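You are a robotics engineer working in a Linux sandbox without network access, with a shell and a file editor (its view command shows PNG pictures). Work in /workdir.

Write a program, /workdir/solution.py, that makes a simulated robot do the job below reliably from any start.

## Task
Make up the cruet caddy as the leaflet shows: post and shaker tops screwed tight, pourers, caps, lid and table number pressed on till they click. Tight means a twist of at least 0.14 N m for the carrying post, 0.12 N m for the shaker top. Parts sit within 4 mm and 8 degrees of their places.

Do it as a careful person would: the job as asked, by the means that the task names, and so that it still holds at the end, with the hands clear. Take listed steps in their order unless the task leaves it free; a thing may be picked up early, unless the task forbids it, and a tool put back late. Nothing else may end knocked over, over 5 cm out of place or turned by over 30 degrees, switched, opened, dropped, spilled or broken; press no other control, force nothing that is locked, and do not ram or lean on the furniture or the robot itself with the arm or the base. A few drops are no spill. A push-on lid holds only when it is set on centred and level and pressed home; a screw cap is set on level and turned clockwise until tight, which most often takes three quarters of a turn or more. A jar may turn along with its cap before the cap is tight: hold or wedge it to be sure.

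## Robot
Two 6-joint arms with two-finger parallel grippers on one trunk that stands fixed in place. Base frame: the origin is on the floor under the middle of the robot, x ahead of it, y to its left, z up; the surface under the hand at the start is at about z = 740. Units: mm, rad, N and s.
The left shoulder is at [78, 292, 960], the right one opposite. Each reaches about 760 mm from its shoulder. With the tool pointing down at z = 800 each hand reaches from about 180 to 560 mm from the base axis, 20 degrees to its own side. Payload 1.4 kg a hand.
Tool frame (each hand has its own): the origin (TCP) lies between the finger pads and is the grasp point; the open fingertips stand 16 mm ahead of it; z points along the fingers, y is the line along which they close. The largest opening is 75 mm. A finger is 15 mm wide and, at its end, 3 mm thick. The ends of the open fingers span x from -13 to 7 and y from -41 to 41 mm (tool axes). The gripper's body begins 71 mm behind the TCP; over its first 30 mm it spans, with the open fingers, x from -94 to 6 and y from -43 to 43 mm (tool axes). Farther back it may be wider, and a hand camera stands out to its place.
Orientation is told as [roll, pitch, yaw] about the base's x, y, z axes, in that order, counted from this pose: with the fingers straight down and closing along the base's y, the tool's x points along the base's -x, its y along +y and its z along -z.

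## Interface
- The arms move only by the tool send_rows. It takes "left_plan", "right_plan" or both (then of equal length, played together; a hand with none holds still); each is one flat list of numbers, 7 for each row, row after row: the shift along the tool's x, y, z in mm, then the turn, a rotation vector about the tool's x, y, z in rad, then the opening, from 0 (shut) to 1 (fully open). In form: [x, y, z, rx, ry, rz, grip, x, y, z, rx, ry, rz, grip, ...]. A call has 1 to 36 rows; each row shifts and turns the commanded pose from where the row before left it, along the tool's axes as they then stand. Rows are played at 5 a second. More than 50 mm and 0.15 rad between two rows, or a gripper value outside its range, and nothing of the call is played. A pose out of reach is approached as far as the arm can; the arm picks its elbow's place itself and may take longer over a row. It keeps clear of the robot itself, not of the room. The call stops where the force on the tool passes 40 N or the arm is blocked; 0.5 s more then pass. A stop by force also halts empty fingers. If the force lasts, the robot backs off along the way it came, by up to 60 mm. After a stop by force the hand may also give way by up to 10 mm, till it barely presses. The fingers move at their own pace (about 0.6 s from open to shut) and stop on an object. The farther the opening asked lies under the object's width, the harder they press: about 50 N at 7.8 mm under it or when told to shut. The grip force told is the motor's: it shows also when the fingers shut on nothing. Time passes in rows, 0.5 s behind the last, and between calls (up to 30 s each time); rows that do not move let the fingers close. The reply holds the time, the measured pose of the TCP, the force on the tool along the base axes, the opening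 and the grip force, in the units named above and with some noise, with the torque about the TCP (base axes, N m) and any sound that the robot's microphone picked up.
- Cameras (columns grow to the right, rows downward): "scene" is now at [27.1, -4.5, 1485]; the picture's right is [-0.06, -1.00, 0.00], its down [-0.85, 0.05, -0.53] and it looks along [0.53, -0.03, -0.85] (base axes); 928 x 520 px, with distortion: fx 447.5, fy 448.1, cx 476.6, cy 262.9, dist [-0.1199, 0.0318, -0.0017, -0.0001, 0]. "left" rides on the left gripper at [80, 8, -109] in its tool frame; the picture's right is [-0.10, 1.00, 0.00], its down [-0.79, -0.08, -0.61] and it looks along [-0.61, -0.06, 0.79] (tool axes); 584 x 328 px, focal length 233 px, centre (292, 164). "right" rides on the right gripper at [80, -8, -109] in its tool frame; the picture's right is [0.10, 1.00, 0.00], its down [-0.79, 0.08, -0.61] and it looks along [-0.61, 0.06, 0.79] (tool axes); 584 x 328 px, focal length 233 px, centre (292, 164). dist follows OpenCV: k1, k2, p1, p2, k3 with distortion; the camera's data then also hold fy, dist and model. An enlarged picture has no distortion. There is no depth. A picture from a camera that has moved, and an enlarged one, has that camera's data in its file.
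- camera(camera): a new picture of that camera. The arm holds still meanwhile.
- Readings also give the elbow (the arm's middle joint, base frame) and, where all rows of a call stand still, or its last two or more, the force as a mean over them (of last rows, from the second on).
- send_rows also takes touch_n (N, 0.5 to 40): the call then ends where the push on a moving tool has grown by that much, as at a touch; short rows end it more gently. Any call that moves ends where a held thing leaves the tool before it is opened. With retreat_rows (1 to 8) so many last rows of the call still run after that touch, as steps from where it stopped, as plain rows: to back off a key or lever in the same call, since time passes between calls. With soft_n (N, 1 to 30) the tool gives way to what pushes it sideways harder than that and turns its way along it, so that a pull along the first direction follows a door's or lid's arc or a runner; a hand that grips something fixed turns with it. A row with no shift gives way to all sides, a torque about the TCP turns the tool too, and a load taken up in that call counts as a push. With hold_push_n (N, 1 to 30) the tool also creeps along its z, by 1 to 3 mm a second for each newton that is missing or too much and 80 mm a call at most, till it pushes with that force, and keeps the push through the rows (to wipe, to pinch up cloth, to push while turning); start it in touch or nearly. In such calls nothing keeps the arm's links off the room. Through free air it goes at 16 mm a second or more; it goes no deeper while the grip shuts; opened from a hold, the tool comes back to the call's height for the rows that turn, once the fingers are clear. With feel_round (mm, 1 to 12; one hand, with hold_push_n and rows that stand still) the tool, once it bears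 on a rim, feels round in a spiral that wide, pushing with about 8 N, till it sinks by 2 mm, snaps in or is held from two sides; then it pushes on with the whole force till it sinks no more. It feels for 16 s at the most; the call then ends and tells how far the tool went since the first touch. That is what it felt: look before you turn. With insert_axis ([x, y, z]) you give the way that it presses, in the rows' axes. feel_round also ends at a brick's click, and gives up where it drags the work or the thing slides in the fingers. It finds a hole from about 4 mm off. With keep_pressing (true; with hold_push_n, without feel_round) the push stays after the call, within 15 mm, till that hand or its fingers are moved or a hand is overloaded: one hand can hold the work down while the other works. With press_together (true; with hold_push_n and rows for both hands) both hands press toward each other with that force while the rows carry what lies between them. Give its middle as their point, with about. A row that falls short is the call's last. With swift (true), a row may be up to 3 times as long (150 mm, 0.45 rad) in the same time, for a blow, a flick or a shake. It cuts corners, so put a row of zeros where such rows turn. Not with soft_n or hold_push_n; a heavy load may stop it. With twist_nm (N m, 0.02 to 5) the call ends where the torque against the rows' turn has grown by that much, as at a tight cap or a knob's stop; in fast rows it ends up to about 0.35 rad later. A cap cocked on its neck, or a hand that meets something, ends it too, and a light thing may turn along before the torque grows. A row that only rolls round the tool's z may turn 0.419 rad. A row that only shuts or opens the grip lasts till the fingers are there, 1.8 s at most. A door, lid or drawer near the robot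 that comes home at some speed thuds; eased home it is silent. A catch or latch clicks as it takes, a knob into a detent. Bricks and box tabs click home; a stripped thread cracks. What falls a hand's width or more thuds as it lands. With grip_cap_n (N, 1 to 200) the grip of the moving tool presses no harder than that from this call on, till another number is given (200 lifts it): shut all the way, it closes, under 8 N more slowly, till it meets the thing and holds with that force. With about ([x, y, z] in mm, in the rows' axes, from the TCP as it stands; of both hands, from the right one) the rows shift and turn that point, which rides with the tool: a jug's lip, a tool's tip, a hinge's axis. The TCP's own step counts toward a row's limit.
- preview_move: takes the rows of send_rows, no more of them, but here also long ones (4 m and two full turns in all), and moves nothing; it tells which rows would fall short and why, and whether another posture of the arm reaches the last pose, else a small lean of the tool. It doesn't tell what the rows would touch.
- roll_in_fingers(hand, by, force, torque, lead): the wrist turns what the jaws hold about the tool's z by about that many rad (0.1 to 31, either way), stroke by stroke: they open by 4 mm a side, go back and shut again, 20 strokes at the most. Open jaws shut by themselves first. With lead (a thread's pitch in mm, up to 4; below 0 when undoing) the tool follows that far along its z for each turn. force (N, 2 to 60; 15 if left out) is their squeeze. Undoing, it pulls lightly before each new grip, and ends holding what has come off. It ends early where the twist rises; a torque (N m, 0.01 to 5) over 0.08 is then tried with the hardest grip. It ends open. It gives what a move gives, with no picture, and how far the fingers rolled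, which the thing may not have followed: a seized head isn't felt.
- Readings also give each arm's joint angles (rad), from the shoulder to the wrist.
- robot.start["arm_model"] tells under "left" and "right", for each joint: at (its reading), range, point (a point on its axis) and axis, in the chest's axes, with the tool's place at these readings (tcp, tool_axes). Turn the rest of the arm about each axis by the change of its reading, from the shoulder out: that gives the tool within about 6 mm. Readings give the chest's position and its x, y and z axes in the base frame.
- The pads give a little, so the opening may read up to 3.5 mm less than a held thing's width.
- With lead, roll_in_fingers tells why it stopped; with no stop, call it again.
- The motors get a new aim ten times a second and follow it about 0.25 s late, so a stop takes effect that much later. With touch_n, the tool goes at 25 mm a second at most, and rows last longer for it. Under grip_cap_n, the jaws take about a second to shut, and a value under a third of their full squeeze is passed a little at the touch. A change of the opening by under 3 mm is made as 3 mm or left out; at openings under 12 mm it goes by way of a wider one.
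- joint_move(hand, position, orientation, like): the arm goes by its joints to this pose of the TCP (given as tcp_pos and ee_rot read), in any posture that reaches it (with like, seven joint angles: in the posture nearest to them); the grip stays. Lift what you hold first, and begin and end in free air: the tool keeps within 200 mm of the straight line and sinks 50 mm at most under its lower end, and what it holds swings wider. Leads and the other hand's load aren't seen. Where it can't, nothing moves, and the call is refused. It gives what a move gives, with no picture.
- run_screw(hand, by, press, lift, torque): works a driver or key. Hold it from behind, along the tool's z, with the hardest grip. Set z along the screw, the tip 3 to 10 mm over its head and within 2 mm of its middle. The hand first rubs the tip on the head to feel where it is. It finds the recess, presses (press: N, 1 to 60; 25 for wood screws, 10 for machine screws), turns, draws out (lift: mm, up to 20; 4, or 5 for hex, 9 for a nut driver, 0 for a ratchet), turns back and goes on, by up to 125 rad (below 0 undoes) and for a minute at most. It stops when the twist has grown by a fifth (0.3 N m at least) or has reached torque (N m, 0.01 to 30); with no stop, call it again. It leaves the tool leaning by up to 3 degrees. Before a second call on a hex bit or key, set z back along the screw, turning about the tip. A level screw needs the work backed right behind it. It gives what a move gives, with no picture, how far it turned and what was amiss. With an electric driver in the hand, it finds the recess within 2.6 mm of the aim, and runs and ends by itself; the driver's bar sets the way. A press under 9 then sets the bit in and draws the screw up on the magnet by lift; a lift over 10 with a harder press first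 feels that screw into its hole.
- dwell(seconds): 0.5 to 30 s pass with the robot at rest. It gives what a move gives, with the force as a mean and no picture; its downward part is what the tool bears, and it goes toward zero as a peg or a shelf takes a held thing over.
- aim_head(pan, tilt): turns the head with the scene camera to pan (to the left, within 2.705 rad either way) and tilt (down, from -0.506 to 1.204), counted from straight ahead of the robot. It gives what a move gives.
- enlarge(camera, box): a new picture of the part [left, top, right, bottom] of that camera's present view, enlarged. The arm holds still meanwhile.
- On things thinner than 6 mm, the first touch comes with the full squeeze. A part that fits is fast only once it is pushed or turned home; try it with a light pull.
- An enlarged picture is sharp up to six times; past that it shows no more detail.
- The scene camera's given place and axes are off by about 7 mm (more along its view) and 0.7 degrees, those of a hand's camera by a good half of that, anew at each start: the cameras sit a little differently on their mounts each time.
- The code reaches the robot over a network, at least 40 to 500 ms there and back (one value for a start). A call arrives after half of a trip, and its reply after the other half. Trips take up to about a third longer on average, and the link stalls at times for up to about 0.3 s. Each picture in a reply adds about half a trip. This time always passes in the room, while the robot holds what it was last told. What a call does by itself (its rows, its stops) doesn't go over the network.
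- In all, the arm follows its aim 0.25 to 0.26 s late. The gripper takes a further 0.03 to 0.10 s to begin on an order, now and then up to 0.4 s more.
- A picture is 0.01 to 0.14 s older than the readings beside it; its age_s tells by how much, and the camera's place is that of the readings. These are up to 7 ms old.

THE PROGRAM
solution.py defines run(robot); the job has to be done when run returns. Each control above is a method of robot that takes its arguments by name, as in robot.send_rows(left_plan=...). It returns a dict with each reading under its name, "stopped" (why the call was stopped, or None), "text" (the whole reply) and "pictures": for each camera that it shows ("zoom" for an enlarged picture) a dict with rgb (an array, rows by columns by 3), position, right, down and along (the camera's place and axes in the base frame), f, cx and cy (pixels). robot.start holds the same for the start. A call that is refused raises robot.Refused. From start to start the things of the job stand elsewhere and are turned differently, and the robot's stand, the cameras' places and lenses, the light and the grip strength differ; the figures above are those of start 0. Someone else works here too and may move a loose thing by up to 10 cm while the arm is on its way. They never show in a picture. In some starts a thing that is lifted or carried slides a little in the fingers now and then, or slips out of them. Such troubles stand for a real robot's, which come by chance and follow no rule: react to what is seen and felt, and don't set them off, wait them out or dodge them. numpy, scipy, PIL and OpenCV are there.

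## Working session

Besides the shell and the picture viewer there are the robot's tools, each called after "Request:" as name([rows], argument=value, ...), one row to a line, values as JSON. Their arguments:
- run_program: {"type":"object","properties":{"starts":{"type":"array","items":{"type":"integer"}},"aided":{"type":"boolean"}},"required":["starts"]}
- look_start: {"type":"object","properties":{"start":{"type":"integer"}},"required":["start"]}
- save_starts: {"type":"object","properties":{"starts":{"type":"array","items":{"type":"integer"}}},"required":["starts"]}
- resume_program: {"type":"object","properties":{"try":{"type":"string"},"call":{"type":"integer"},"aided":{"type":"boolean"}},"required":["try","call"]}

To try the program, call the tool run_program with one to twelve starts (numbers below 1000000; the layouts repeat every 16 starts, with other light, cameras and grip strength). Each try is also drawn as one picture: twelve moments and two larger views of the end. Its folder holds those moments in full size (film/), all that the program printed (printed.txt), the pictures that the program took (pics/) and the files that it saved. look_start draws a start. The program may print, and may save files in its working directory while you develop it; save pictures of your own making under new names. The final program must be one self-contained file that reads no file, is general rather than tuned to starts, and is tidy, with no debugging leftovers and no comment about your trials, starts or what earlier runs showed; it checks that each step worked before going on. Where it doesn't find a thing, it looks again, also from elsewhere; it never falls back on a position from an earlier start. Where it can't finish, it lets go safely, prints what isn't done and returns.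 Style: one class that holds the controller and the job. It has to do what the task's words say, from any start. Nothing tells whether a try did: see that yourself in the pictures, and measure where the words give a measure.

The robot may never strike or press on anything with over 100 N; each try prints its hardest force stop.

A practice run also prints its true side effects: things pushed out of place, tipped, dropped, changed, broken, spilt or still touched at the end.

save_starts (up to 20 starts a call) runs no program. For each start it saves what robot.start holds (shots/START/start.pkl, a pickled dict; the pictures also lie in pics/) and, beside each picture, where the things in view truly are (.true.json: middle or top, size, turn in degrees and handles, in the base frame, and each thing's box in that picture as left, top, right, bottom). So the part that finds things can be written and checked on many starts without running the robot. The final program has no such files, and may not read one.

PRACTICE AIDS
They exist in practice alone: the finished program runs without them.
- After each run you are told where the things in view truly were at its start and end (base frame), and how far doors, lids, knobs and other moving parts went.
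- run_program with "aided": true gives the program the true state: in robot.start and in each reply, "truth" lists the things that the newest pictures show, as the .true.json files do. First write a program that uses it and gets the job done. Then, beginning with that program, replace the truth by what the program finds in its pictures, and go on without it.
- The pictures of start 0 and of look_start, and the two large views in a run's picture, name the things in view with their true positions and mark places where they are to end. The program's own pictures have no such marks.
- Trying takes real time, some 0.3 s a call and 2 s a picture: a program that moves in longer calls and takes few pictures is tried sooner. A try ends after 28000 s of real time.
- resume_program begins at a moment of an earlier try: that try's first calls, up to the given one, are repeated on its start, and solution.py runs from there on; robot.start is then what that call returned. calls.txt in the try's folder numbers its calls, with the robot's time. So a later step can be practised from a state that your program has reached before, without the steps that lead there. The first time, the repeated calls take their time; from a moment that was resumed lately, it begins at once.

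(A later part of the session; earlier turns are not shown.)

```bash
cd /workdir; cat src/d_arm.py src/e_grasp.py
```

```text
# ---------------------------------------------------------------------------------------------
# The arms: joint angles, how the true hand strays from its readings, and what it would touch.
# ---------------------------------------------------------------------------------------------
SIDES = {"left": 1, "right": -1}
OTHER = {"left": "right", "right": "left"}
FULL_STRETCH = 514.0
LOWEST = np.array([-2.58, -1.3, 0.0, -1.53, 0.04, -2.05])
HIGHEST = np.array([2.58, 2.05, 3.05, 1.53, 3.10, 2.05])
KNUCKLE = np.array([-44, 0, -166.3])
HAND_CORNERS = np.array([(x, y, -76, 47) for x in (-81, -7) for y in (-33, 33)]
                        + [(0, -35, 8, 34), (0, 35, 8, 34), (85, 0, -122, 41), (*KNUCKLE, 59)])
FINGERTIP = 16.0
PINCH = 8 * Z
FULLY_OPEN = 75.0
COMPLIANCE = 1e-3 / np.array([88, 250, 250, 10.6, 10.5, 10])
FRICTION = np.array([0.07, 0.19, 0.21, 0.35, 0.26, 0.35]) * DEG
ROW_WEIGHTS = np.array([1, 1, 1, 150, 150, 150.0])


def arm_base(side):
    return np.array([60.0, 300.0 * side, 960.0])


def parked_tool(side):
    return shift(arm_base(side)) @ turn(Z, 75 * DEG * side) @ shift([270, 0, 40]) @ DOWN


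def read_tool(reply, hand):
    pose = shift(reply[hand + "_tcp_pos"])
    pose[:3, :3] = Rotation.from_euler("xyz", reply[hand + "_ee_rot"]).as_matrix()
    return pose @ DOWN


def posture(side, tool):
    """Joint angles, axes and pivots for tool poses."""
    tool_x, tool_z = tool[..., :3, 0], tool[..., :3, 2]
    knuckle = carry(tool, KNUCKLE)
    radial = unit((knuckle - arm_base(side)) * [1, 1, 0])
    across = np.cross(Z, radial)
    swing = np.arcsin(np.clip(np.sum(tool_z * across, -1), -1, 1))
    pitch = np.arctan2(np.sum(tool_z * radial, -1), -tool_z[..., 2])[..., None]
    hinge = np.cos(pitch) * radial + np.sin(pitch) * Z
    roll = np.arctan2(np.sum(np.cross(hinge, tool_x) * tool_z, -1), -np.sum(hinge * tool_x, -1))
    wrist = knuckle - 74 * (np.sin(pitch) * radial - np.cos(pitch) * Z)
    shoulder = arm_base(side) + 20 * radial
    out, up = np.sum((wrist - shoulder) * radial, -1), wrist[..., 2] - shoulder[..., 2]
    upper, fore = 264.0, np.hypot(245, 60)
    bend = np.arccos(np.clip((out ** 2 + up ** 2 - upper ** 2 - fore ** 2) / (2 * upper * fore), -1, 1))
    lean = np.arctan2(out, up) - np.arctan2(fore * np.sin(bend), upper + fore * np.cos(bend))
    bend = bend + np.arctan2(60, 245)
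    elbow = shoulder + upper * (np.sin(lean)[..., None] * radial + np.cos(lean)[..., None] * Z)
    angles = np.stack([-heading(radial), lean, bend, np.pi - pitch[..., 0] - lean - bend, np.pi / 2 + swing, roll], -1)
    return Record(angles=angles, stretch=np.hypot(out, up),
                  axes=np.stack([Z + 0 * across, across, across, across, hinge, tool_z], -2),
                  pivots=np.stack([shoulder - 20 * radial, shoulder, elbow, wrist, knuckle, knuckle], -2))


def bent(side, tools, changes):
    """The tool poses after turns about the joints' axes."""
    arm = posture(side, tools)
    for joint in reversed(range(6)):
        pivots = arm.pivots[..., joint, :]
        tools = shift(pivots) @ turn(arm.axes[..., joint, :], changes[..., joint]) @ shift(-pivots) @ tools
    return tools


def leads_for_push(side, tools, point, force):
    """How far each soft joint must aim ahead for a point of the tool to push with a force."""
    arm = posture(side, tools)
    return COMPLIANCE * (np.cross(arm.axes, carry(tools, point)[..., None, :] - arm.pivots) @ force)


def signed_distance(offsets):
    """Distance to a box or a cylinder, from how far a point lies beyond each pair of its faces."""
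    return np.linalg.norm(np.maximum(offsets, 0), axis=-1) + np.minimum(offsets.max(-1), 0)


def leeway(side, readings):
    """How far the joints are from their limits, or at 100 mm a rad, the hand from full reach and from the body."""
    arm = posture(side, readings)
    x, y, z = np.moveaxis(carry(readings, HAND_CORNERS[:, :3]), -1, 0)
    trunk = signed_distance(np.stack([x - 150, np.abs(y) - 430, z - 870], -1))
    base = signed_distance(np.stack([np.hypot(x - 60, y - 300 * side) - 60, z - 1040], -1))
    gap = np.minimum((np.minimum(trunk, base) - HAND_CORNERS[:, 3]).min(-1), FULL_STRETCH - arm.stretch)
    return np.minimum(np.minimum(arm.angles - LOWEST, HIGHEST - arm.angles).min(-1), gap / 100)


STRAY_SIZES = np.r_[[2.5 * DEG] * 6, [12] * 3, [0.9 * DEG] * 3, [1.5] * 3, [0.4 * DEG] * 3, [0.8 * DEG] * 3]


def stray_slopes(side, tool):
    """The tool's step for each of an arm's errors: joint zeros, the base's pose, the tool's, and sag."""
    arm = posture(side, tool)
    tip = tool[..., None, :3, 3]
    joints = np.concatenate([np.cross(arm.axes, tip - arm.pivots), arm.axes], -1)
    own, outer = np.swapaxes(tool[..., :3, :3], -1, -2), np.broadcast_to(np.eye(3), tool.shape[:-2] + (3, 3))
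    base_turns = np.concatenate([np.cross(outer, tip - arm_base(side)), outer], -1)
    load = np.cross(arm.axes, tip - 100 * own[..., 2:, :] - 44 * own[..., :1, :] - arm.pivots)[..., 2:] / 200
    rows = [joints, np.concatenate([outer, 0 * outer], -1), base_turns, np.concatenate([own, 0 * own], -1),
            np.concatenate([0 * own, own], -1), (joints * load)[..., 2:5, :]]
    return np.swapaxes(np.concatenate(rows, -2), -1, -2)


def finger_section(z):
    """A finger's far edge, inner face and outer face at z, in the tool's frame with the jaws shut."""
    return (np.interp(z, (-57, -50, -35, 16), (-94, -82, -54, -5.5)), np.interp(z, (-55, 10), (3.5, 0)),
            np.interp(z, (-52, -12, 16), (25.5, 7.9, 3.2)))


def finger_balls():
    balls = []
    for z in (14.7, 11.5, 8, 3, -3, -10, -18, -27, -37, -48, -58):
        far, inner, outer = finger_section(z)
        radius = (outer - inner) / 2
        count = int(np.ceil((6.5 - far) / max(2 * radius, 5)))
        balls += [(x, inner + radius, z, radius) for x in np.linspace(far + radius, 6.5 - radius, count)]
    return np.array(balls)


FINGER_EDGES = [((5.55, 3.28, 14.5), (5.7, 7.75, -11.24)), ((5.7, 7.75, -11.24), (5.97, 14.45, -28)),
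                ((5, 0, 15.87), (-5.34, 0, 15.87)), ((-5.34, 0, 15.87), (-19.8, 0.07, 0)),
                ((5.6, 0.2, 15.7), (5.8, 2.4, 15.7))]
FINGER_BALLS = finger_balls()
BODY_BALLS = np.array(
    [(x, y, -76, 14) for x in np.linspace(-81, -7, 4) for y in np.linspace(-33, 33, 4)]
    + [(-44, 0, z, 32) for z in (-105, -135, -165)] + [(-79, 0, -102, 19)]
    + [(x, 0, -124, 8) for x in range(-5, 70, 14)] + [(85, y, -122, 14) for y in (-8, 8)]
    + [(x, y, z, 4.5) for x, z in ((96.3, -123.5), (86, -113), (84, -132)) for y in (-17.5, 0, 17.5)], float)


def hand_balls(opening):
    fingers = FINGER_BALLS + [0, opening / 2, 0, 0]
    return np.concatenate([fingers, fingers * [1, -1, 1, 1], BODY_BALLS])


def hand_shape(opening):
    """The fingers and the palm, as they stand in the way of a view."""
    hulls = [[(x, way * (opening / 2 + y), z) for z in levels for far, *faces in [finger_section(z)]
              for x in (far + 0.3, 5.4) for y in faces] for way in (-1, 1) for levels in ((16, -12), (-12, -52, -70))]
    lines = [[(x, way * (opening / 2 + y), z) for x, y, z in line] for way in (-1, 1) for line in FINGER_EDGES]
    return changed(make_shape(hulls=hulls, lines=lines), middle=np.zeros(3))


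def shape_balls(shape):
    """Balls that fill a shape."""
    balls = []
    for low, high in shape.boxes:
        radius = max((high - low).min() / 2, 3)
        steps = [np.linspace(a + min(radius, (b - a) / 2), b - min(radius, (b - a) / 2), int((b - a) / 18) + 1)
                 for a, b in zip(low, high)]
        balls += [(*point, radius) for point in np.stack(np.meshgrid(*steps), -1).reshape(-1, 3)]
    for r0, z0, r1, z1 in shape.cones[shape.cones[:, 3] > shape.cones[:, 1] + 3]:
        radius = max(r0, r1)
        inset = min(radius, (z1 - z0) / 2)
        balls += [(0, 0, z, radius) for z in np.linspace(z0 + inset, z1 - inset, int((z1 - z0) / 12) + 1)]
    return np.array(balls)


def distance_to(shape, points):
    """Distance from points, given in the shape's frame, to the shape."""
    offsets = [np.abs(points - (low + high) / 2) - (high - low) / 2 for low, high in shape.boxes]
    radial = np.hypot(points[:, 0], points[:, 1])
    for r0, z0, r1, z1 in shape.cones[shape.cones[:, 3] > shape.cones[:, 1]]:
        offsets.append(np.stack([radial - max(r0, r1), np.abs(points[:, 2] - (z0 + z1) / 2) - (z1 - z0) / 2], -1))
    return np.min([signed_distance(offset) for offset in offsets], 0)


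def gap_to(things, centres, radii, enough=40.0):
    """For each set of balls, its gap to the nearest of the things, up to enough."""
    gaps = np.full(centres.shape[:-1], enough)
    radii = np.broadcast_to(radii, gaps.shape)
    low, high = centres.min(-2) - radii.max() - enough, centres.max(-2) + radii.max() + enough
    for thing in things:
        rim = carry(thing.pose, box_corners(thing.shape.rim.min(0), thing.shape.rim.max(0)))
        sets = np.flatnonzero(np.all((rim.max(0) > low) & (rim.min(0) < high), -1))
        outside = np.maximum(rim.min(0) - centres[sets], centres[sets] - rim.max(0)).max(-1)
        rows, columns = np.nonzero(outside < radii[sets] + enough)
        near = sets[rows], columns
        if len(rows):
            local = carry(inverse(thing.pose), centres[near])
            gaps[near] = np.minimum(gaps[near], distance_to(thing.shape, local) - radii[near])
    return gaps.min(-1)


def arm_balls(side, tools, opening):
    """Centres and radii of balls that fill the hand, the wrist and the forearm at each tool pose."""
    balls, arm = hand_balls(opening), posture(side, tools)
    elbow, wrist, knuckle = arm.pivots[:, 2], arm.pivots[:, 3], arm.pivots[:, 4]
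    links = [knuckle + 45 * arm.axes[:, 4], knuckle - 30 * arm.axes[:, 4]]
    links += [wrist + (elbow - wrist) * share for share in (0, 0.25, 0.5, 0.75, 1)]
    return (np.concatenate([carry(tools, balls[:, :3]), np.stack(links, 1)], 1),
            np.r_[balls[:, 3], 48, 35, 50, 55, 60, 60, 60])


def limb_balls(side, tool):
    """Balls that cover an arm from the shoulder to the palm."""
    centres, radii = arm_balls(side, tool[None], 0.0)
    shoulder, elbow = posture(side, tool).pivots[1:3]
    upper = np.c_[np.linspace(shoulder, elbow, 6), np.full(6, 55)]
    return np.concatenate([np.c_[centres[0], radii + 2][2 * len(FINGER_BALLS):], upper])


def clearance(side, tools, opening, things):
    """The gap from an arm to the things and the table; the fingertips may come close to the table."""
    centres, radii = arm_balls(side, tools, opening)
    above_table = centres[..., 2] - radii - TABLE + np.where(radii < 4, 10, 0)
    return np.minimum(gap_to(things, centres, radii), above_table.min(-1))


def way_length(start, end):
    step = step_between(start, end)
    return np.linalg.norm(step[..., :3], axis=-1) + 150 * np.linalg.norm(step[..., 3:], axis=-1)


def straight(start, end):
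    shares = np.linspace(0, 1, int(way_length(start, end) / 8) + 2)
    return nudged(start, np.outer(shares, step_between(start, end)))


def swing(side, start, end):
    """Tool poses from start to end that swing round the arm's base and turn the wrist's joints evenly."""
    ends = np.array([start, end])
    knuckles = carry(ends, KNUCKLE) - arm_base(side)
    wrists = Rotation.from_matrix((turn(Z, -heading(knuckles)) @ ends @ DOWN)[:, :3, :3]).as_euler("YXZ")
    first, last = np.c_[heading(knuckles), np.hypot(*knuckles.T[:2]), knuckles[:, 2], wrists]
    count = int(np.abs(last - first) @ (500, 1, 1, 200, 200, 100) / 14) + 2
    azimuth, radius, height, pitch, sway, roll = np.linspace(first, last, count).T
    return (shift(arm_base(side)) @ turn(Z, azimuth) @ shift(np.c_[radius, 0 * radius, height])
            @ turn(Y, pitch) @ turn(X, sway) @ turn(Z, roll) @ DOWN @ shift(-KNUCKLE))


def levelled(poses):
    """The poses, each turned the shortest way till its z points up."""
    axes = poses[..., :3, 2]
    return nudged(poses, np.concatenate([0 * axes, unit(np.cross(axes, Z)) * angle_between(axes, Z)[..., None]], -1))


def paced(side, poses, pace):
    """Poses one row apart along a way, at pace mm a row, with a gentle start and end."""
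    steps = step_between(poses[:-1], poses[1:])
    joints = np.abs(np.diff(posture(side, poses).angles, axis=0)).max(-1)
    times = np.r_[0, np.cumsum(1e-6 + np.max([np.linalg.norm(steps[:, :3], axis=1) / pace, joints / 0.15,
                                              np.linalg.norm(steps[:, 3:], axis=1) / np.minimum(0.14, pace / 120)], 0))]
    count = int(np.ceil(times[-1])) + 3 * int(times[-1] > 1.5)
    speeds = np.minimum(np.minimum(np.arange(1, count + 1), np.arange(count, 0, -1)), 2.5)
    moments = np.cumsum(speeds) / speeds.sum() * times[-1]
    index = np.clip(np.searchsorted(times, moments) - 1, 0, len(steps) - 1)
    return nudged(poses[index], steps[index] * ((moments - times[index]) / np.diff(times)[index])[:, None])


# ---------------------------------------------------------------------------------------------
# Grasps: tool poses in a part's own frame, each with a cost that says how little it is liked.
# ---------------------------------------------------------------------------------------------
SPINS = turn(Z, np.arange(36) * 10 * DEG)
NO_SPIN = np.eye(4)[None]


def is_turned(thing):
    return len(thing.shape.cones) > 0


def is_upright(thing):
    return thing.pose[2, 2] > 0.8


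def leaning_tool(tilt):
    """The tool pointing down, then leant so that it points along x and its camera sinks."""
    return turn(Y, -tilt) @ DOWN


def standing_grasps(kind):
    _, depth, heights = GRIPS[kind]
    grasps, costs = [], []
    for rank, height in enumerate(heights):
        for tilt in (0, 10, 20, 30, 40, 48, 54, 60, 75, -15, -30):
            grasps.append(shift(height * Z) @ leaning_tool(tilt * DEG) @ shift((depth - FINGERTIP) * Z))
            costs.append((tilt / 35) ** 2 + 0.5 * rank)
    return np.array(grasps), np.array(costs)


def pressing_poses(kind):
    """Tool poses with the fingertips' lowest edge on a standing part, that edge's middle, and their costs."""
    tilts = np.array([0, 10, 20, 30, 38, 46, 54, -10, -20]) * DEG
    edges = np.outer(6 * np.sign(tilts), X) + FINGERTIP * Z
    return shift(PRESSES[kind][1] * Z) @ leaning_tool(tilts) @ shift(-edges), edges, (tilts / 0.4) ** 2


def flat_grasps(kind):
    _, depth, heights = GRIPS[kind]
    grasps, costs = [], []
    for rank, height in enumerate(heights):
        for tilt in (0, 15, 30, 45, 60, 75, 88, -15, -30, -45, -60):
            for along in (0, -15, -33, 15, 33):
                if along * tilt <= 0 and (rank == 0 or abs(along) == 33 or tilt == 0):
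                    grip = shift([along, 0, height]) @ leaning_tool(tilt * DEG) @ shift((depth - FINGERTIP) * Z)
                    grasps += [grip, turn(Z, np.pi) @ grip]
                    costs += [(tilt / 45) ** 2 + (along / 28) ** 2 + 0.5 * rank] * 2
    return np.array(grasps), np.array(costs)


def lying_grasps(thing):
    """Grasps from above, with the fingertips just off the table and short of the part's underside."""
    width, _, heights = GRIPS[thing.kind]
    middle = carry(thing.pose, heights[-1] * Z)
    rise = min(width / 2 - 1.5 - 2 * (width > 20), 10)
    grasps, costs = [], []
    for tilt in np.array([0, 10, 20, 30, 40, 46, 50, 53, -10, -20, -28, -34]) * DEG:
        down = np.array([np.sin(tilt), 0, np.cos(tilt)])
        corner = np.array([6.25 * np.clip(tilt / 0.5, -1, 1), 0, FINGERTIP])
        pinch = corner - (rise - (6.25 * abs(down[0]) - corner[0] * down[0])) * down
        for end in (0, np.pi):
            facing = turn(Z, heading(thing.pose[:3, 2]) + end)
            grasps.append(inverse(thing.pose) @ shift(middle) @ facing @ leaning_tool(tilt) @ shift(-pinch))
            costs.append((tilt / 0.7) ** 2)
    return np.array(grasps), np.array(costs)


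def grasp_choices(thing):
    """A resting thing's grasps and their costs; for each, the poses from which closing leads to it, and theirs.

    A standing turned part is the same from all sides. Other things turn a little to meet the pads.
    """
    if is_turned(thing) and is_upright(thing):
        grasps, costs = standing_grasps(thing.kind)
        return grasps, costs, SPINS[None] @ grasps[:, None], np.zeros((len(grasps), len(SPINS)))
    if is_turned(thing):
        grasps, costs = lying_grasps(thing)
        skews, middle = np.array([0, 12, -12, 24, -24, 38, -38, 55, -55]) * DEG, shift(GRIPS[thing.kind][2][-1] * Z)
        picks = (middle @ turn(thing.pose[2, :3], skews) @ inverse(middle))[None] @ grasps[:, None]
        return grasps, costs, picks, np.tile((skews / 0.25) ** 2, (len(grasps), 1))
    grasps, costs = flat_grasps(thing.kind)
    skews = np.array([0, 7, -7, 13, -13, 20, -20]) * DEG
    picks = grasps[:, None] @ shift(PINCH) @ turn(X, skews) @ shift(-PINCH)
    leans = np.outer(np.hypot(grasps[:, 0, 0], grasps[:, 1, 0]), skews)
    return grasps, costs, picks, np.where(np.abs(leans) < 14 * DEG, (leans / 0.1) ** 2 + (skews / 0.22) ** 2, np.inf)
```

```bash
cd /workdir; cat src/f_belief.py src/g_motion.py
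```

```text
KINDS = {name: name.split()[0] for name in (
    "block", "oil", "vinegar", "pot", "pepper", "lid", "menu", "holder", "leaflet", "stand", "post", "salt", "napkins",
    "number", "pourer 1", "pourer 2", "top 1", "top 2", "cap 1", "cap 2")}
LOCAL_STRAY = spread(1.0, 0.25)
BLOCK_SLIDE = spread([1, 1, 0], [0, 0, 0.4])


class Setback(Exception):
    """A step did not work; the text says how."""


class CruetCaddy:
    """The controller and the job.

    One Kalman filter holds the errors of the scene camera, of both arms with their cameras, and of
    every thing's pose. Each outline that is found in a picture corrects all of them together.
    """

    def __init__(self, robot):
        self.robot, self.things, self.handled = robot, {}, set()
        self.hand, self.clicks, self.span, self.floor = "left", 0, (0.0, 0.0), TABLE
        self.seats = {name: Record(base=base, place=np.array(place, float), entry=entry, turned=0.0, fast=False, done=False)
                      for name, (base, place, entry) in SEATS.items()}
        self.random = np.random.default_rng(0)
        sizes = {"scene": 6, **dict.fromkeys(KINDS, 6)}
        for hand in SIDES:
            sizes.update({hand: len(STRAY_SIZES), hand + " local": 6, hand + " mount": 6})
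        ends = np.cumsum(list(sizes.values()))
        self.slots = {name: slice(end - size, end) for (name, size), end in zip(sizes.items(), ends)}
        self.doubt = np.zeros((ends[-1], ends[-1]))
        self.scene_error = np.zeros(6)
        self.loosen("scene", spread(6, 0.6))
        self.cameras = {camera: plain_view(camera, picture) for camera, picture in robot.start["pictures"].items()}
        self.arms = {}
        for hand, side in SIDES.items():
            reading = read_tool(robot.start, hand)
            mount = inverse(reading) @ self.cameras[hand].given
            self.arms[hand] = Record(
                side=side, reading=reading, aim=reading, stray=np.zeros(len(STRAY_SIZES)), local=np.zeros(6), held=None,
                given_mount=mount, mount=mount, width=robot.start[hand + "_width"], opening=FULLY_OPEN)
            self.loosen(hand, np.diag(STRAY_SIZES ** 2))
            self.loosen(hand + " local", LOCAL_STRAY)
            self.loosen(hand + " mount", spread(3.6, 0.35))

    # ---- The filter ---------------------------------------------------------------------------

    def own(self, name):
        """Picks one body's errors out of all."""
        return np.eye(len(self.doubt))[self.slots[name]]

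    def loosen(self, name, noise):
        self.doubt[self.slots[name], self.slots[name]] += noise

    def redefine(self, name, slopes, noise):
        """A body's errors are from now on these slopes of all errors, and some noise of their own."""
        self.doubt[self.slots[name]] = slopes @ self.doubt
        self.doubt[:, self.slots[name]] = self.doubt @ slopes.T
        self.loosen(name, noise)

    def stray(self, hand, readings):
        arm = self.arms[hand]
        return stray_slopes(arm.side, readings) @ arm.stray + arm.local

    def tool(self, hand):
        """Where the tool truly is."""
        return nudged(self.arms[hand].reading, self.stray(hand, self.arms[hand].reading))

    def reading_for(self, hand, tools, rounds=3):
        readings = tools
        for _ in range(rounds):
            readings = nudged(tools, -self.stray(hand, readings))
        return readings

    def tool_slopes(self, hand):
        arm = self.arms[hand]
        return stray_slopes(arm.side, arm.reading) @ self.own(hand) + self.own(hand + " local")

    def thing_slopes(self, thing):
        if thing.hand is None:
            return self.own(thing.name)
        tool = self.tool(thing.hand)
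        slopes = lever(tool, thing.pose) @ self.tool_slopes(thing.hand)
        return slopes + in_axes(tool) @ self.own(thing.name) if thing.name in KINDS else slopes

    def thing_pose(self, thing):
        thing = self.things.get(thing.name, thing)
        return thing.pose if thing.hand is None else self.tool(thing.hand) @ thing.in_hand

    def view_pose(self, view):
        if view.camera == "scene":
            return view.given @ nudged(np.eye(4), self.scene_error)
        return self.tool(view.camera) @ self.arms[view.camera].mount

    def view_slopes(self, view):
        if view.camera == "scene":
            return in_axes(view.given) @ self.own("scene")
        tool = self.tool(view.camera)
        return (lever(tool, view.pose) @ self.tool_slopes(view.camera)
                + in_axes(tool) @ self.own(view.camera + " mount"))

    def correct(self, change):
        self.scene_error += change[self.slots["scene"]]
        for hand, arm in self.arms.items():
            arm.stray += change[self.slots[hand]]
            arm.local += change[self.slots[hand + " local"]]
            arm.mount = nudged(arm.mount, change[self.slots[hand + " mount"]])
        for name, thing in self.things.items():
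            if thing.hand is None:
                thing.pose = nudged(thing.pose, change[self.slots[name]])
            else:
                thing.in_hand = nudged(thing.in_hand, change[self.slots[name]])
                thing.pose = self.thing_pose(thing)

    def stack_on(self, base):
        """A thing and all that rests on it."""
        return [base] + [thing for other in self.things.values() if other.base == base.name
                         for thing in self.stack_on(other)]

    def jostle(self, base, noise):
        """A thing may have moved by this noise, with all that rests on it."""
        slopes = sum(self.own(thing.name).T @ lever(base.pose, thing.pose) for thing in self.stack_on(base))
        self.doubt += slopes @ noise @ slopes.T

    def put(self, name, pose, noise, base=None):
        """Notes a thing at rest, as sure as the noise and the named thing that it rests on."""
        thing = self.things.setdefault(name, Record(name=name, kind=KINDS[name], shape=SHAPES[KINDS[name]], lead=0.0))
        thing.pose, thing.rest, thing.hand, thing.base = pose, pose, None, base
        slopes = lever(self.things[base].pose, pose) @ self.own(base) if base else 0 * self.own(name)
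        self.redefine(name, slopes, noise)
        return thing

    def fingers(self, hand):
        return Record(name=hand + " fingers", kind="fingers", shape=hand_shape(self.arms[hand].width),
                      pose=self.tool(hand), hand=hand, in_hand=np.eye(4))

    # ---- Looking ------------------------------------------------------------------------------

    def note_reading(self, hand, reading):
        arm = self.arms[hand]
        kept = np.exp(-max(way_length(arm.reading, reading) - 0.5, 0) / 300)
        arm.reading, arm.local = reading, arm.local * kept
        if kept < 1:
            self.redefine(hand + " local", kept * self.own(hand + " local"), (1 - kept ** 2) * LOCAL_STRAY)
        if arm.held:
            arm.held.pose = self.thing_pose(arm.held)

    def call(self, control, **arguments):
        """Calls the robot and notes its readings."""
        reply = getattr(self.robot, control)(**arguments)
        for hand, arm in self.arms.items():
            if hand + "_tcp_pos" in reply:
                self.note_reading(hand, read_tool(reply, hand))
                arm.width = reply[hand + "_width"]
        self.clicks += "snap" in str(reply.get("heard"))
        return reply

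    def whole_view(self, camera):
        """What a camera would take in now."""
        return changed(self.cameras[camera], pose=self.view_pose(self.cameras[camera]))

    def picture(self, camera, points=None, most=6.0):
        """A new view of a camera, enlarged round the points if any are given."""
        if points is None:
            picture = self.call("camera", camera=camera)["pictures"][camera]
        else:
            box = box_round(self.whole_view(camera), points, most)
            picture = self.call("enlarge", camera=camera, box=box)["pictures"]["zoom"]
        view = plain_view(camera, picture)
        if camera in SIDES:
            self.note_reading(camera, view.given @ inverse(self.arms[camera].given_mount))
        view.pose = self.view_pose(view)
        return view

    def overview(self, zoom, height):
        """The scene camera's view of the whole table and so many mm over its far side, enlarged."""
        whole = self.whole_view("scene")
        corners = np.array([(x, y, z) for x, z in ((170, TABLE), (840, TABLE + height)) for y in (-720, 720)], float)
        points = np.concatenate([corners, corners * [1, 0, 1]])
        pixels, size = raw_pixels(whole, points), np.floor(whole.size / zoom)
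        counts = np.ceil(1.06 * np.ptp(pixels, axis=0) / size).astype(int)
        lows = product(*[np.linspace(*ends) for ends in zip(pixels.min(0), pixels.max(0) - size, counts)])
        replies = [self.call("enlarge", camera="scene", box=np.floor([*low, *(low + size)]).tolist()) for low in lows]
        return pieced([plain_view("scene", reply["pictures"]["zoom"]) for reply in replies], whole, points, zoom)

    def blockers(self, view):
        """All that may stand in the way of a view."""
        limbs = [Record(name=hand + " arm", balls=limb_balls(SIDES[hand], self.tool(hand)))
                 for hand in SIDES if hand != view.camera]
        return [*self.things.values(), *(self.fingers(hand) for hand in SIDES), *limbs]

    def sight(self, view, thing, guess=None):
        """Fits a thing in a view, within what the filter allows or from a guess; nothing is noted yet."""
        view.pose = self.view_pose(view)
        thing = changed(thing, pose=self.thing_pose(thing))
        slopes = self.thing_slopes(thing) - lever(view.pose, thing.pose) @ self.view_slopes(view)
        floor = shape_doubt(view, thing)
        view.levels = {factor: changed(level, pose=view.pose) for factor, level in view.levels.items()}
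        thing = changed(thing, slopes=slopes, spread=slopes @ self.doubt @ slopes.T + floor, floor=floor)
        return find(view, thing, self.blockers(view)) if guess is None else fit(view, thing, self.blockers(view), guess, 4)

    def accept(self, view, found):
        """Corrects the filter by a fit."""
        seen, applied = inverse(view.pose) @ found.pose, np.zeros(len(self.doubt))
        cross = self.doubt @ found.slopes.T
        damping = np.linalg.inv(np.eye(6) + found.information @ (found.slopes @ cross + found.floor))
        for _ in range(3):
            miss = step_between(self.thing_pose(found), self.view_pose(view) @ seen) + found.slopes @ applied
            change = cross @ damping @ (found.pull + found.information @ miss)
            self.correct(change - applied)
            applied = change
        self.doubt -= cross @ damping @ found.information @ cross.T
        self.doubt = (self.doubt + self.doubt.T) / 2
        view.pose = self.view_pose(view)

    def observe(self, view, thing, least=0.5):
        found = self.sight(view, thing)
        if found and found.support >= least and found.surprise < 30:
            self.accept(view, found)
            return True
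        return False

    # ---- Moving -------------------------------------------------------------------------------

    def play(self, hand, aims, **options):
        """Sends the rows that take the arm's aim through these poses, and returns the last reply."""
        arm = self.arms[hand]
        for part in np.array_split(np.array(aims), (len(aims) + 35) // 36):
            steps = step_between(np.eye(4), inverse(np.array([arm.aim, *part[:-1]])) @ part)
            steps /= np.max([np.linalg.norm(steps[:, :3], axis=1) / 49.9, np.linalg.norm(steps[:, 3:], axis=1) / 0.149,
                             np.ones(len(steps))], 0)[:, None]
            rows = np.c_[steps, np.full(len(part), arm.opening / FULLY_OPEN)]
            reply = self.call("send_rows", **{hand + "_plan": rows.ravel().tolist()}, **options)
            if reply["stopped"]:
                arm.aim = arm.reading
                self.call("dwell", seconds=0.5)
                break
            for step in steps:
                arm.aim = arm.aim @ nudged(np.eye(4), step)
        if arm.held and not self.has_hold(hand, arm.held):
            name, arm.held = arm.held.name, None
            del self.things[name]
            raise Setback(f"the {name} slipped out of the fingers")
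        return reply

    def has_hold(self, hand, thing):
        width = GRIPS[thing.kind][0]
        return 0.3 * width < self.arms[hand].width < width + 6

    def follow(self, hand, way, pace, force=np.zeros(3), **options):
        """Moves the true tool along a way, aiming ahead by the joints' friction and by a force to push with."""
        arm = self.arms[hand]
        readings = self.reading_for(hand, way)
        readings[0] = arm.reading
        readings = np.array([arm.reading, *paced(arm.side, readings, pace)])
        joints = stray_slopes(arm.side, readings)[..., :6]
        damped = np.linalg.pinv(joints * ROW_WEIGHTS[:, None], rcond=1e-3) * ROW_WEIGHTS
        leads = [damped[0] @ step_between(arm.reading, arm.aim)]
        for slopes, step in zip(damped[1:], step_between(readings[:-1], readings[1:])):
            leads.append(np.clip(leads[-1] + 5 * slopes @ step, -FRICTION, FRICTION))
        aims = bent(arm.side, readings, leads + leads_for_push(arm.side, readings, PINCH, force))[1:]
        reply = self.play(hand, aims, **options)
        if len(aims) > 3 and not (force.any() or options or reply["stopped"]):
            miss = step_between(readings[-1], arm.reading)
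            arm.aim = nudged(arm.aim, miss * np.clip(way_length(readings[-1], arm.reading) / 6, 0.3, 1))
        return reply

    def glide(self, hand, target, pace=14.0, **options):
        return self.follow(hand, straight(self.tool(hand), target), pace, **options)

    def settle(self, hand, target, point=np.zeros(3), within=0.6):
        """Corrects the tool's place till a point of its frame is where the target pose wants it."""
        arm = self.arms[hand]
        for _ in range(5):
            step = step_between(self.tool(hand) @ shift(point), target @ shift(point))
            if np.linalg.norm(step[:3] * [1, 1, 0.4]) < within and np.linalg.norm(step[3:]) < DEG:
                return
            step[3:] *= np.linalg.norm(step[3:]) > 0.5 * DEG
            self.play(hand, [nudged(arm.aim @ shift(point), step) @ shift(-point)])

    def lower(self, hand, target, point, steered):
        """Steps down to the target, steering over the first mm, till it bears; tells the height that is left."""
        arm, start = self.arms[hand], self.tool(hand)
        gap = lambda: step_between(self.tool(hand) @ shift(point), target @ shift(point))
        height, sunk, least = -gap()[2], 0.0, np.inf
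        while -gap()[2] > 0.7 and sunk - (height + gap()[2]) < 6:
            step = gap() * 0.7 * (height + gap()[2] < steered)
            step[3:] = 0
            step[2] = -1.5 if height + gap()[2] < steered + 3 else -2.5
            sunk -= step[2]
            reply = self.play(hand, [nudged(arm.aim, step)])
            least = min(least, reply[hand + "_force"][2])
            if reply["stopped"] or reply[hand + "_force"][2] > max(least, 0) + 9:
                break
        return -gap()[2]

    def bear(self, hand, rest, point, force):
        """Eases the aim to where a point of the tool, held at a reading, pushes with a force."""
        arm = self.arms[hand]
        aim = bent(arm.side, rest, leads_for_push(arm.side, rest, point, force))
        return self.play(hand, straight(arm.aim, aim)[1:])

    def ease(self, hand):
        """Takes the push off."""
        self.bear(hand, self.arms[hand].reading, PINCH, np.zeros(3))

    def press(self, hand, point, most):
        """Pushes straight down, ever harder till it clicks, and eases off."""
        arm, clicks = self.arms[hand], self.clicks
        rest = arm.reading
        for force in np.arange(6, most + 10, 4):
            reply = self.bear(hand, rest, point, -force * Z)
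            if (self.clicks > clicks or reply["stopped"] or reply[hand + "_force"][2] > most
                    or way_length(rest, arm.reading) > 14 + force):
                break
        self.bear(hand, rest, point, np.zeros(3))

    def set_opening(self, hand, opening, **options):
        arm = self.arms[hand]
        arm.opening = float(np.clip(opening, 0, FULLY_OPEN))
        return self.play(hand, [arm.aim], **options)

    def room(self, hand, tools):
        """The gap from an arm and its load to everything else, at each pose; none beyond the arm's reach."""
        arm = self.arms[hand]
        centres, radii = arm_balls(arm.side, tools, max(arm.width, arm.opening))
        if arm.held:
            balls = shape_balls(arm.held.shape)
            centres = np.concatenate([centres, carry(tools @ arm.held.in_hand, balls[:, :3])], 1)
            radii = np.r_[radii, balls[:, 3]]
        gaps = gap_to([thing for thing in self.things.values() if thing.hand != hand], centres, radii, 50.0)
        other = OTHER[hand]
        near, sizes = arm_balls(SIDES[other], self.tool(other)[None], self.arms[other].width)
        near, sizes = near[0, sizes > 5], sizes[sizes > 5]
        apart = np.linalg.norm(centres[:, radii > 5, None] - near, axis=-1) - radii[radii > 5, None] - sizes
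        gaps = np.min([gaps, (centres[..., 2] - radii).min(-1) - self.floor, apart.min((1, 2)) - 15], 0)
        least = min(leeway(arm.side, arm.reading) - 0.02, 0)
        return np.where(leeway(arm.side, self.reading_for(hand, tools, 2)) > least, gaps, -np.inf)

    def leg(self, hand, start, end):
        """The way between two poses; a load that is upright at both stays so."""
        arm = self.arms[hand]
        way = swing(arm.side, start, end)
        if arm.held and min((pose @ arm.held.in_hand)[2, 2] for pose in (start, end)) > 0.99:
            way[1:-1] = levelled(way[1:-1] @ arm.held.in_hand) @ inverse(arm.held.in_hand)
        return way

    def find_way(self, hand, goal, margin):
        """The shortest way found that keeps the margin; straight up from its ends it may keep less."""
        start = self.tool(hand)
        lifts = shift(np.outer([0, 30, 60, 100, 140, 190], Z))
        direct = self.leg(hand, start, goal)
        moves = self.random.uniform([-130, -110, 0, 0, 0, -0.6], [70, 110, 260, 0, 0, 0.6], (150, 6))
        vias = nudged(direct[self.random.integers(len(direct), size=len(moves))], moves)
        nodes = np.concatenate([lifts @ start, lifts @ goal, vias[self.room(hand, vias) > margin + 5][:40]])
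        lengths = way_length(nodes[:, None], nodes[None]) + 40
        gaps = self.room(hand, nodes)
        ways, last = {}, len(lifts)
        for i in np.flatnonzero(gaps < margin):
            column = np.arange(len(nodes)) // last == i // last
            lengths[i, ~column] = lengths[~column, i] = np.inf
        for _ in range(400):
            before = dijkstra(np.where(lengths < np.inf, lengths, 0), indices=0, return_predecessors=True)[1]
            if before[last] < 0:
                return None
            chain = [last]
            while chain[0] != 0:
                chain.insert(0, before[chain[0]])
            for i, j in zip(chain, chain[1:]):
                if (i, j) not in ways:
                    upward = i // last == j // last < 2
                    ways[i, j] = straight(nodes[i], nodes[j]) if upward else self.leg(hand, nodes[i], nodes[j])
                    need = min(margin, gaps[i // last * last] - 1) if upward else margin
                    if not self.room(hand, ways[i, j][1:]).min() > need:
                        lengths[i, j] = lengths[j, i] = np.inf
                        break
            else:
                return np.concatenate([start[None]] + [ways[pair][1:] for pair in zip(chain, chain[1:])])
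        return None

    def edge_away(self, hand):
        """Moves a hand that is hemmed in to the roomiest pose nearby."""
        start = self.tool(hand)
        ends = nudged(start, self.random.uniform(-1, 1, (200, 6)) * [50, 50, 35, 0.15, 0.15, 0.15] + np.r_[15 * Z, 0 * Z])
        worths = self.room(hand, ends) + 60 * np.minimum(leeway(SIDES[hand], self.reading_for(hand, ends, 2)), 0.3)
        need = min(self.room(hand, start[None])[0] - 1.5, 6)
        for end in ends[np.argsort(-worths)]:
            if self.room(hand, straight(start, end)).min() > need:
                return self.glide(hand, end, 6.0)

    def travel(self, hand, goal):
        """Goes to a pose by the roomiest way, slowly where it is narrow."""
        self.hand = hand
        for margin in (30, 20, 13, 8, 5):
            if margin < 15 and self.room(hand, self.tool(hand)[None])[0] < 15:
                self.edge_away(hand)
            way = self.find_way(hand, goal, margin)
            if way is not None:
                pace = np.clip(-1.3 * maximum_filter(-self.room(hand, way[1:]), 5), 10, 26 if self.arms[hand].held else 40)
                if self.follow(hand, way, pace)["stopped"] or way_length(self.tool(hand), goal) > 40:
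                    raise Setback(f"the {hand} arm did not get where it was going")
                return
        raise Setback(f"no free way for the {hand} arm")

    def park(self, hand):
        home = parked_tool(SIDES[hand])
        if way_length(self.tool(hand), home) > 60:
            self.travel(hand, home)
```

```bash
cd /workdir; cat src/h_plan.py src/i_look.py
```

```text
    # ---- Planning. A scene maps names to things, as they stand now or will stand later. ---------

    def foresee(self, names):
        """The scene once the named parts are in their places."""
        scene = dict(self.things)
        for name in names:
            if name in scene and self.seats[name].base in scene and not self.is_seated(name):
                scene[name] = changed(scene[name], pose=self.goals(name, scene)[0][0])
        return scene

    def is_seated(self, name):
        return name in self.things and self.things[name].base == self.seats[name].base

    def seat_pose(self, name, scene):
        return scene[self.seats[name].base].pose @ shift(self.seats[name].place)

    def goals(self, name, scene):
        """The poses in which a part may be set in its place, and their costs."""
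        seat = self.seat_pose(name, scene)
        if is_turned(scene[name]):
            return seat @ SPINS, np.zeros(len(SPINS))
        leans = np.repeat([0, 5, -5], 2) * DEG
        return seat @ np.tile(SPINS[::18], (3, 1, 1)) @ shift(10 * Z) @ turn(X, leans) @ shift(-10 * Z), 3.0 * (leans != 0)

    def pose_costs(self, hand, tools, opening, obstacles, lift=25.0):
        """How awkward each tool pose is, with the way up and back from it; infinite if it can't be had."""
        flat = tools.reshape(-1, 4, 4)
        costs, gaps = np.zeros(len(flat)), np.full(len(flat), np.inf)
        for up in {0.0, lift}:
            live = np.flatnonzero(costs < np.inf)
            readings = self.reading_for(hand, shift(up * Z) @ flat[live], 1)
            margin, sway = leeway(SIDES[hand], readings), posture(SIDES[hand], readings).angles[:, 4] - np.pi / 2
            cramped = 0.4 / np.clip(margin + 0.03, 0.03, 0.4) - 1 + 0.5 * sway ** 2
            costs[live] = np.where(margin < 0.01, np.inf, np.maximum(costs[live], cramped))
        for up, back in {(0.0, 0.0), (lift, 0.0), (lift, 1.6 * lift)}:
            live = np.flatnonzero((costs < np.inf) & (gaps > 1.5))
            if len(live):
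                gap = clearance(SIDES[hand], shift(up * Z) @ flat[live] @ shift(-back * Z), opening, obstacles)
                gaps[live] = np.minimum(gaps[live], gap)
        costs += np.where(gaps < 1.5, np.inf, 10 * np.maximum(1 - gaps / 14, 0) ** 2)
        return costs.reshape(tools.shape[:-2])

    def grasp_costs(self, hand, thing, tools, play, scene):
        """Costs of tool poses at a thing, with the fingers open by so much play."""
        obstacles = [other for other in scene.values() if other.name != thing.name]
        return self.pose_costs(hand, tools, GRIPS[thing.kind][0] + play, obstacles)

    def holds(self, thing, scene):
        """The ways to get hold of a thing, for each hand that can: grasps, picking poses and costs."""
        if thing.hand:
            return {thing.hand: (inverse(thing.in_hand)[None], [None], np.zeros(1))}
        grasps, costs, picks, extras = grasp_choices(thing)
        holds = {}
        for hand in SIDES:
            totals = self.grasp_costs(hand, thing, thing.pose @ picks, 18, scene) + extras + costs[:, None]
            usable = [i for i in np.argsort(totals.min(1)) if totals[i].min() < np.inf]
            if usable:
                holds[hand] = grasps[usable], picks[usable, totals[usable].argmin(1)], totals[usable].min(1)
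        return holds

    def cheapest(self, thing, holds, goals, goal_costs, scene, most=60):
        """The cheapest move that sets a thing down in one of the goal poses."""
        best = Record(cost=np.inf)
        goals, goal_costs = goals[goal_costs < np.inf], goal_costs[goal_costs < np.inf]
        for hand, (grasps, picks, costs) in holds.items():
            if len(goals) and costs[0] < best.cost:
                totals = self.grasp_costs(hand, thing, goals[None] @ grasps[:most, None], 10, scene)
                totals += costs[:most, None] + goal_costs
                row, goal = np.unravel_index(totals.argmin(), totals.shape)
                if totals[row, goal] < best.cost:
                    best = Record(cost=totals[row, goal], hand=hand, pick=picks[row], goal=goals[goal], final=True)
        return best

    def free_spots(self, thing, scene):
        """Roomy places on the table, between the things at its two ends; the handiest first."""
        low, high = np.clip(self.span, -460, 460)
        spots = np.array([(x, y, TABLE) for x in range(250, 600, 15) for y in np.arange(low, high, 15)], float)
        room = gap_to([other for other in scene.values() if other.name != thing.name], spots[:, None] + 10 * Z, 0.0, 110.0)
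        chosen = []
        for i in np.argsort(-room + 0.15 * np.abs(spots[:, 1]) + 0.1 * np.abs(spots[:, 0] - 350)):
            if room[i] > np.ptp(thing.shape.rim[:, 0]) / 2 + 22 and len(chosen) < 18 and all(
                    np.linalg.norm(spots[i] - other) > 60 for other in chosen):
                chosen.append(spots[i])
        return np.array(chosen).reshape(-1, 3)

    def best_stopover(self, thing, holds, now, then):
        """The cheapest move to a place on the table, now, from which a part can go to its place then."""
        best, spots = Record(cost=np.inf), self.free_spots(thing, now)
        goals, goal_costs = self.goals(thing.name, then)
        rests = {"menu": (), "post": (), "pourer": (True,), "cap": (False, True)}.get(thing.kind, (False,))
        for lying in rests if len(spots) and holds else ():
            rest = resting(thing.kind, lying)
            if lying and abs(thing.rest[2, 2]) < 0.5:
                rest = rest @ turn(Z, heading(rest[2, :3]) - heading(thing.rest[2, :3]))
            grasps, costs = grasp_choices(changed(thing, pose=rest))[:2]
            stops = shift(spots - TABLE * Z)[:, None] @ SPINS[::2] @ rest
            onward = np.full(stops.shape[:2], np.inf)
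            for hand in SIDES:
                placing = costs + (self.grasp_costs(hand, thing, goals[None] @ grasps[:, None], 10, then) + goal_costs).min(1)
                for i in [i for i in np.argsort(placing)[:6] if placing[i] < np.inf]:
                    onward = np.minimum(onward, placing[i] + self.grasp_costs(hand, thing, stops @ grasps[i], 18, then))
            if is_turned(thing) and not lying:
                onward[:] = onward.min(1, keepdims=True)
            move = self.cheapest(thing, holds, stops.reshape(-1, 4, 4), onward.ravel() + 4 + 2 * lying, now, 10)
            best = changed(move, final=False) if move.cost < best.cost else best
        return best

    def best_move(self, name, scene):
        """The next move of a part: to its place, or to a stopover where that is much easier."""
        thing = scene[name]
        holds = self.holds(thing, scene)
        direct = self.cheapest(thing, holds, *self.goals(name, scene), scene)
        if direct.cost < 6:
            return direct
        return min(direct, self.best_stopover(thing, holds, scene, scene), key=lambda move: move.cost)

    def best_contact(self, thing, grasps, costs, opening):
        """The hand, the index and the spin of the handiest of these tool poses at a standing part."""
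        obstacles = [other for other in self.things.values() if other.name != thing.name]
        totals = np.array([self.pose_costs(hand, (thing.pose @ SPINS)[None] @ grasps[:, None], opening, obstacles, 12.0)
                           for hand in SIDES]) + costs[:, None]
        if totals.min() == np.inf:
            raise Setback(f"no hand gets at the {thing.name}")
        hand, index, spin = np.unravel_index(totals.argmin(), totals.shape)
        return list(SIDES)[hand], index, SPINS[spin]

    def best_arc(self, thing):
        """The hand and grasp that can turn a standing part farthest in one stroke, and the stroke's ends."""
        obstacles = [other for other in self.things.values() if other.name != thing.name]
        grasps, own_costs = standing_grasps(thing.kind)
        tools = (levelled(thing.pose) @ turn(Z, np.arange(72) * 5 * DEG))[None] @ grasps[:, None]
        best = Record(worth=0.0)
        for hand in SIDES:
            costs = self.pose_costs(hand, tools, GRIPS[thing.kind][0] + 10, obstacles, 0.0)
            for (grasp, own_cost, row), limit in product(zip(grasps, own_costs, np.tile(costs, 2)), (1.5, 3.0, 5.0, 9.0)):
                for first, after in np.flatnonzero(np.diff(np.r_[0, row < limit, 0])).reshape(-1, 2):
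                    first = max(first, after - 41)
                    worth = (after - first - 3) / (4 + own_cost + row[first:after].mean() + 0.5 * row[first:after].max())
                    if worth > best.worth:
                        best = Record(worth=worth, hand=hand, grasp=grasp, start=(after - 1) * 5 * DEG, end=first * 5 * DEG)
        if not best.worth:
            raise Setback(f"no hand has room to turn the {thing.name}")
        return best

    def arrange(self, names):
        """Gives twin parts the handier of their places, and puts first what would be hardest last."""
        def costs():
            return {name: min(self.best_move(name, self.foresee(set(names) - {name})).cost, 100) for name in names}

        def swap():
            self.seats[names[0]], self.seats[names[1]] = self.seats[names[1]], self.seats[names[0]]

        if len(names) < 2 or not all(name in self.things and self.seats[name].base in self.things for name in names):
            return names
        chosen = costs()
        if KINDS[names[0]] == KINDS[names[1]] and not any(map(self.is_seated, names)):
            swap()
            swapped = costs()
            if sum(swapped.values()) < sum(chosen.values()):
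                chosen = swapped
            else:
                swap()
        return sorted(names, key=chosen.get, reverse=True)

    # ---- Keeping track ------------------------------------------------------------------------

    def close_up(self, camera, things, margin=8.0):
        """An enlarged view of the things, as far as they are in the camera's field."""
        points = np.concatenate([carry(thing.pose, box_corners(thing.shape.rim.min(0) - margin,
                                                               thing.shape.rim.max(0) + margin)) for thing in things])
        return self.picture(camera, points, 6.0 if camera == "scene" else 4.0)

    def shows(self, view, thing):
        """Whether enough of a thing's outline is in sight to go by."""
        view.pose = self.view_pose(view)
        count = len(contour(view, thing, self.blockers(view))[0])
        return count >= 20 and count > 0.3 * len(contour(view, thing)[0])

    def unsettle(self, thing, size):
        """A thing may have slid by about so many mm: in the fingers, on what bears it, or over the table."""
        if thing.hand:
            to_origin = lever(shift(PINCH), thing.in_hand)
            noise = spread(size * np.array([0.5, 0.05, 0.7]), size * np.array([0.1, 1.2, 0.1]))
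            self.loosen(thing.name, to_origin @ noise @ to_origin.T)
        elif thing.base:
            self.jostle(thing, spread(0.5 * size, size))
        else:
            to_origin = lever(shift(carry(thing.pose, thing.shape.middle)), thing.pose)
            noise = spread([size, size, 0], [0, 0, size * min(60 / thing.shape.radius, 2.5)])
            self.jostle(thing, to_origin @ noise @ to_origin.T)

    def locate(self, view, thing, sizes=(0, 3, 12)):
        """Looks for a thing ever farther from its place; tells whether it is there, or None where it is hidden."""
        if not self.shows(view, thing):
            return None
        doubt, best = self.doubt.copy(), Record(worth=0.45, size=None)
        for rank, size in enumerate(sizes):
            self.unsettle(thing, size)
            found = self.sight(view, thing)
            self.doubt = doubt.copy()
            worth = found.support - 0.004 * found.surprise - 0.05 * rank if found and found.surprise < 30 else 0
            if worth > best.worth:
                best = changed(found, worth=worth, size=size)
            if best.worth > 0.68:
                break
        if best.size is None:
            return False
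        self.unsettle(thing, best.size)
        self.accept(view, best)
        if thing.kind == "cap" and not (thing.hand or is_upright(thing)):
            self.weigh_ends(view, thing)
        return True

    def weigh_ends(self, view, thing):
        """Adds to the lead that a lying cap's record has over the one turned end for end, and keeps the better."""
        middle = shift(carry(thing.pose, thing.shape.middle))
        poses = thing.pose, middle @ turn(Z, np.pi) @ inverse(middle) @ thing.pose
        loose = spread([1.5, 1.5, 0.5], [0.1, 0.1, 5])
        same, other = (fit(view, changed(thing, pose=pose, spread=loose), self.blockers(view), pose, 8) for pose in poses)
        thing.lead += (same.support - other.support) * np.sqrt(same.seen)
        if thing.lead < 0:
            thing.pose, thing.rest, thing.lead = poses[1], poses[1], -thing.lead
            self.unsettle(thing, 1.0)
            self.observe(view, thing)

    def see_landmarks(self, view, names=("block",)):
        """Corrects the filter by those of the named things that are in sight; a moved block is followed."""
        for name in names:
            if name in self.things and self.shows(view, self.things[name]):
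                self.locate(view, self.things[name], (0, 3))

    def viewpoints(self, hand, point, distances, margin):
        """Free tool poses that show a place from these distances, in many attitudes."""
        count, side, draw = 400, SIDES[hand], self.random.uniform
        facing = heading(point - arm_base(side)) + draw(-0.7, 0.7, count)
        tools = (shift(point) @ turn(Z, facing) @ leaning_tool(draw(-0.3, 1.0, count)) @ turn(Z, draw(-1, 1, count))
                 @ shift(np.outer(draw(*distances, count), -Z)) @ turn(Y, draw(0, 0.3, count)))
        tools = tools[leeway(side, tools) > 0.2]
        return tools[self.room(hand, tools) > margin] if len(tools) else tools

    def hand_view(self, hand, tool):
        """What a hand's camera would take in with the tool at a pose."""
        return changed(self.cameras[hand], pose=tool @ self.arms[hand].mount)

    def calibrate(self, hand):
        """Learns where the hand's camera sits, and how the arm strays, from a few looks at the block."""
        arm, middle = self.arms[hand], carry(self.things["block"].pose, BLOCK_TOP * Z)
        fingers = self.fingers(hand)
        self.observe(self.picture(hand, carry(fingers.pose, box_corners((-25, -55, -25), (10, 55, 25)))), fingers)
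        for _ in range(5):
            tools = self.viewpoints(hand, middle, (120, 280), 48)
            if len(tools):
                slopes, slot = stray_slopes(arm.side, tools), self.slots[hand]
                doubts = slopes @ self.doubt[slot, slot] @ np.swapaxes(slopes, 1, 2)
                gains = np.linalg.slogdet(doubts + LOCAL_STRAY)[1] - way_length(self.tool(hand), tools) / 200
                self.travel(hand, tools[gains.argmax()])
                self.see_landmarks(self.picture(hand))
        self.park(hand)
```

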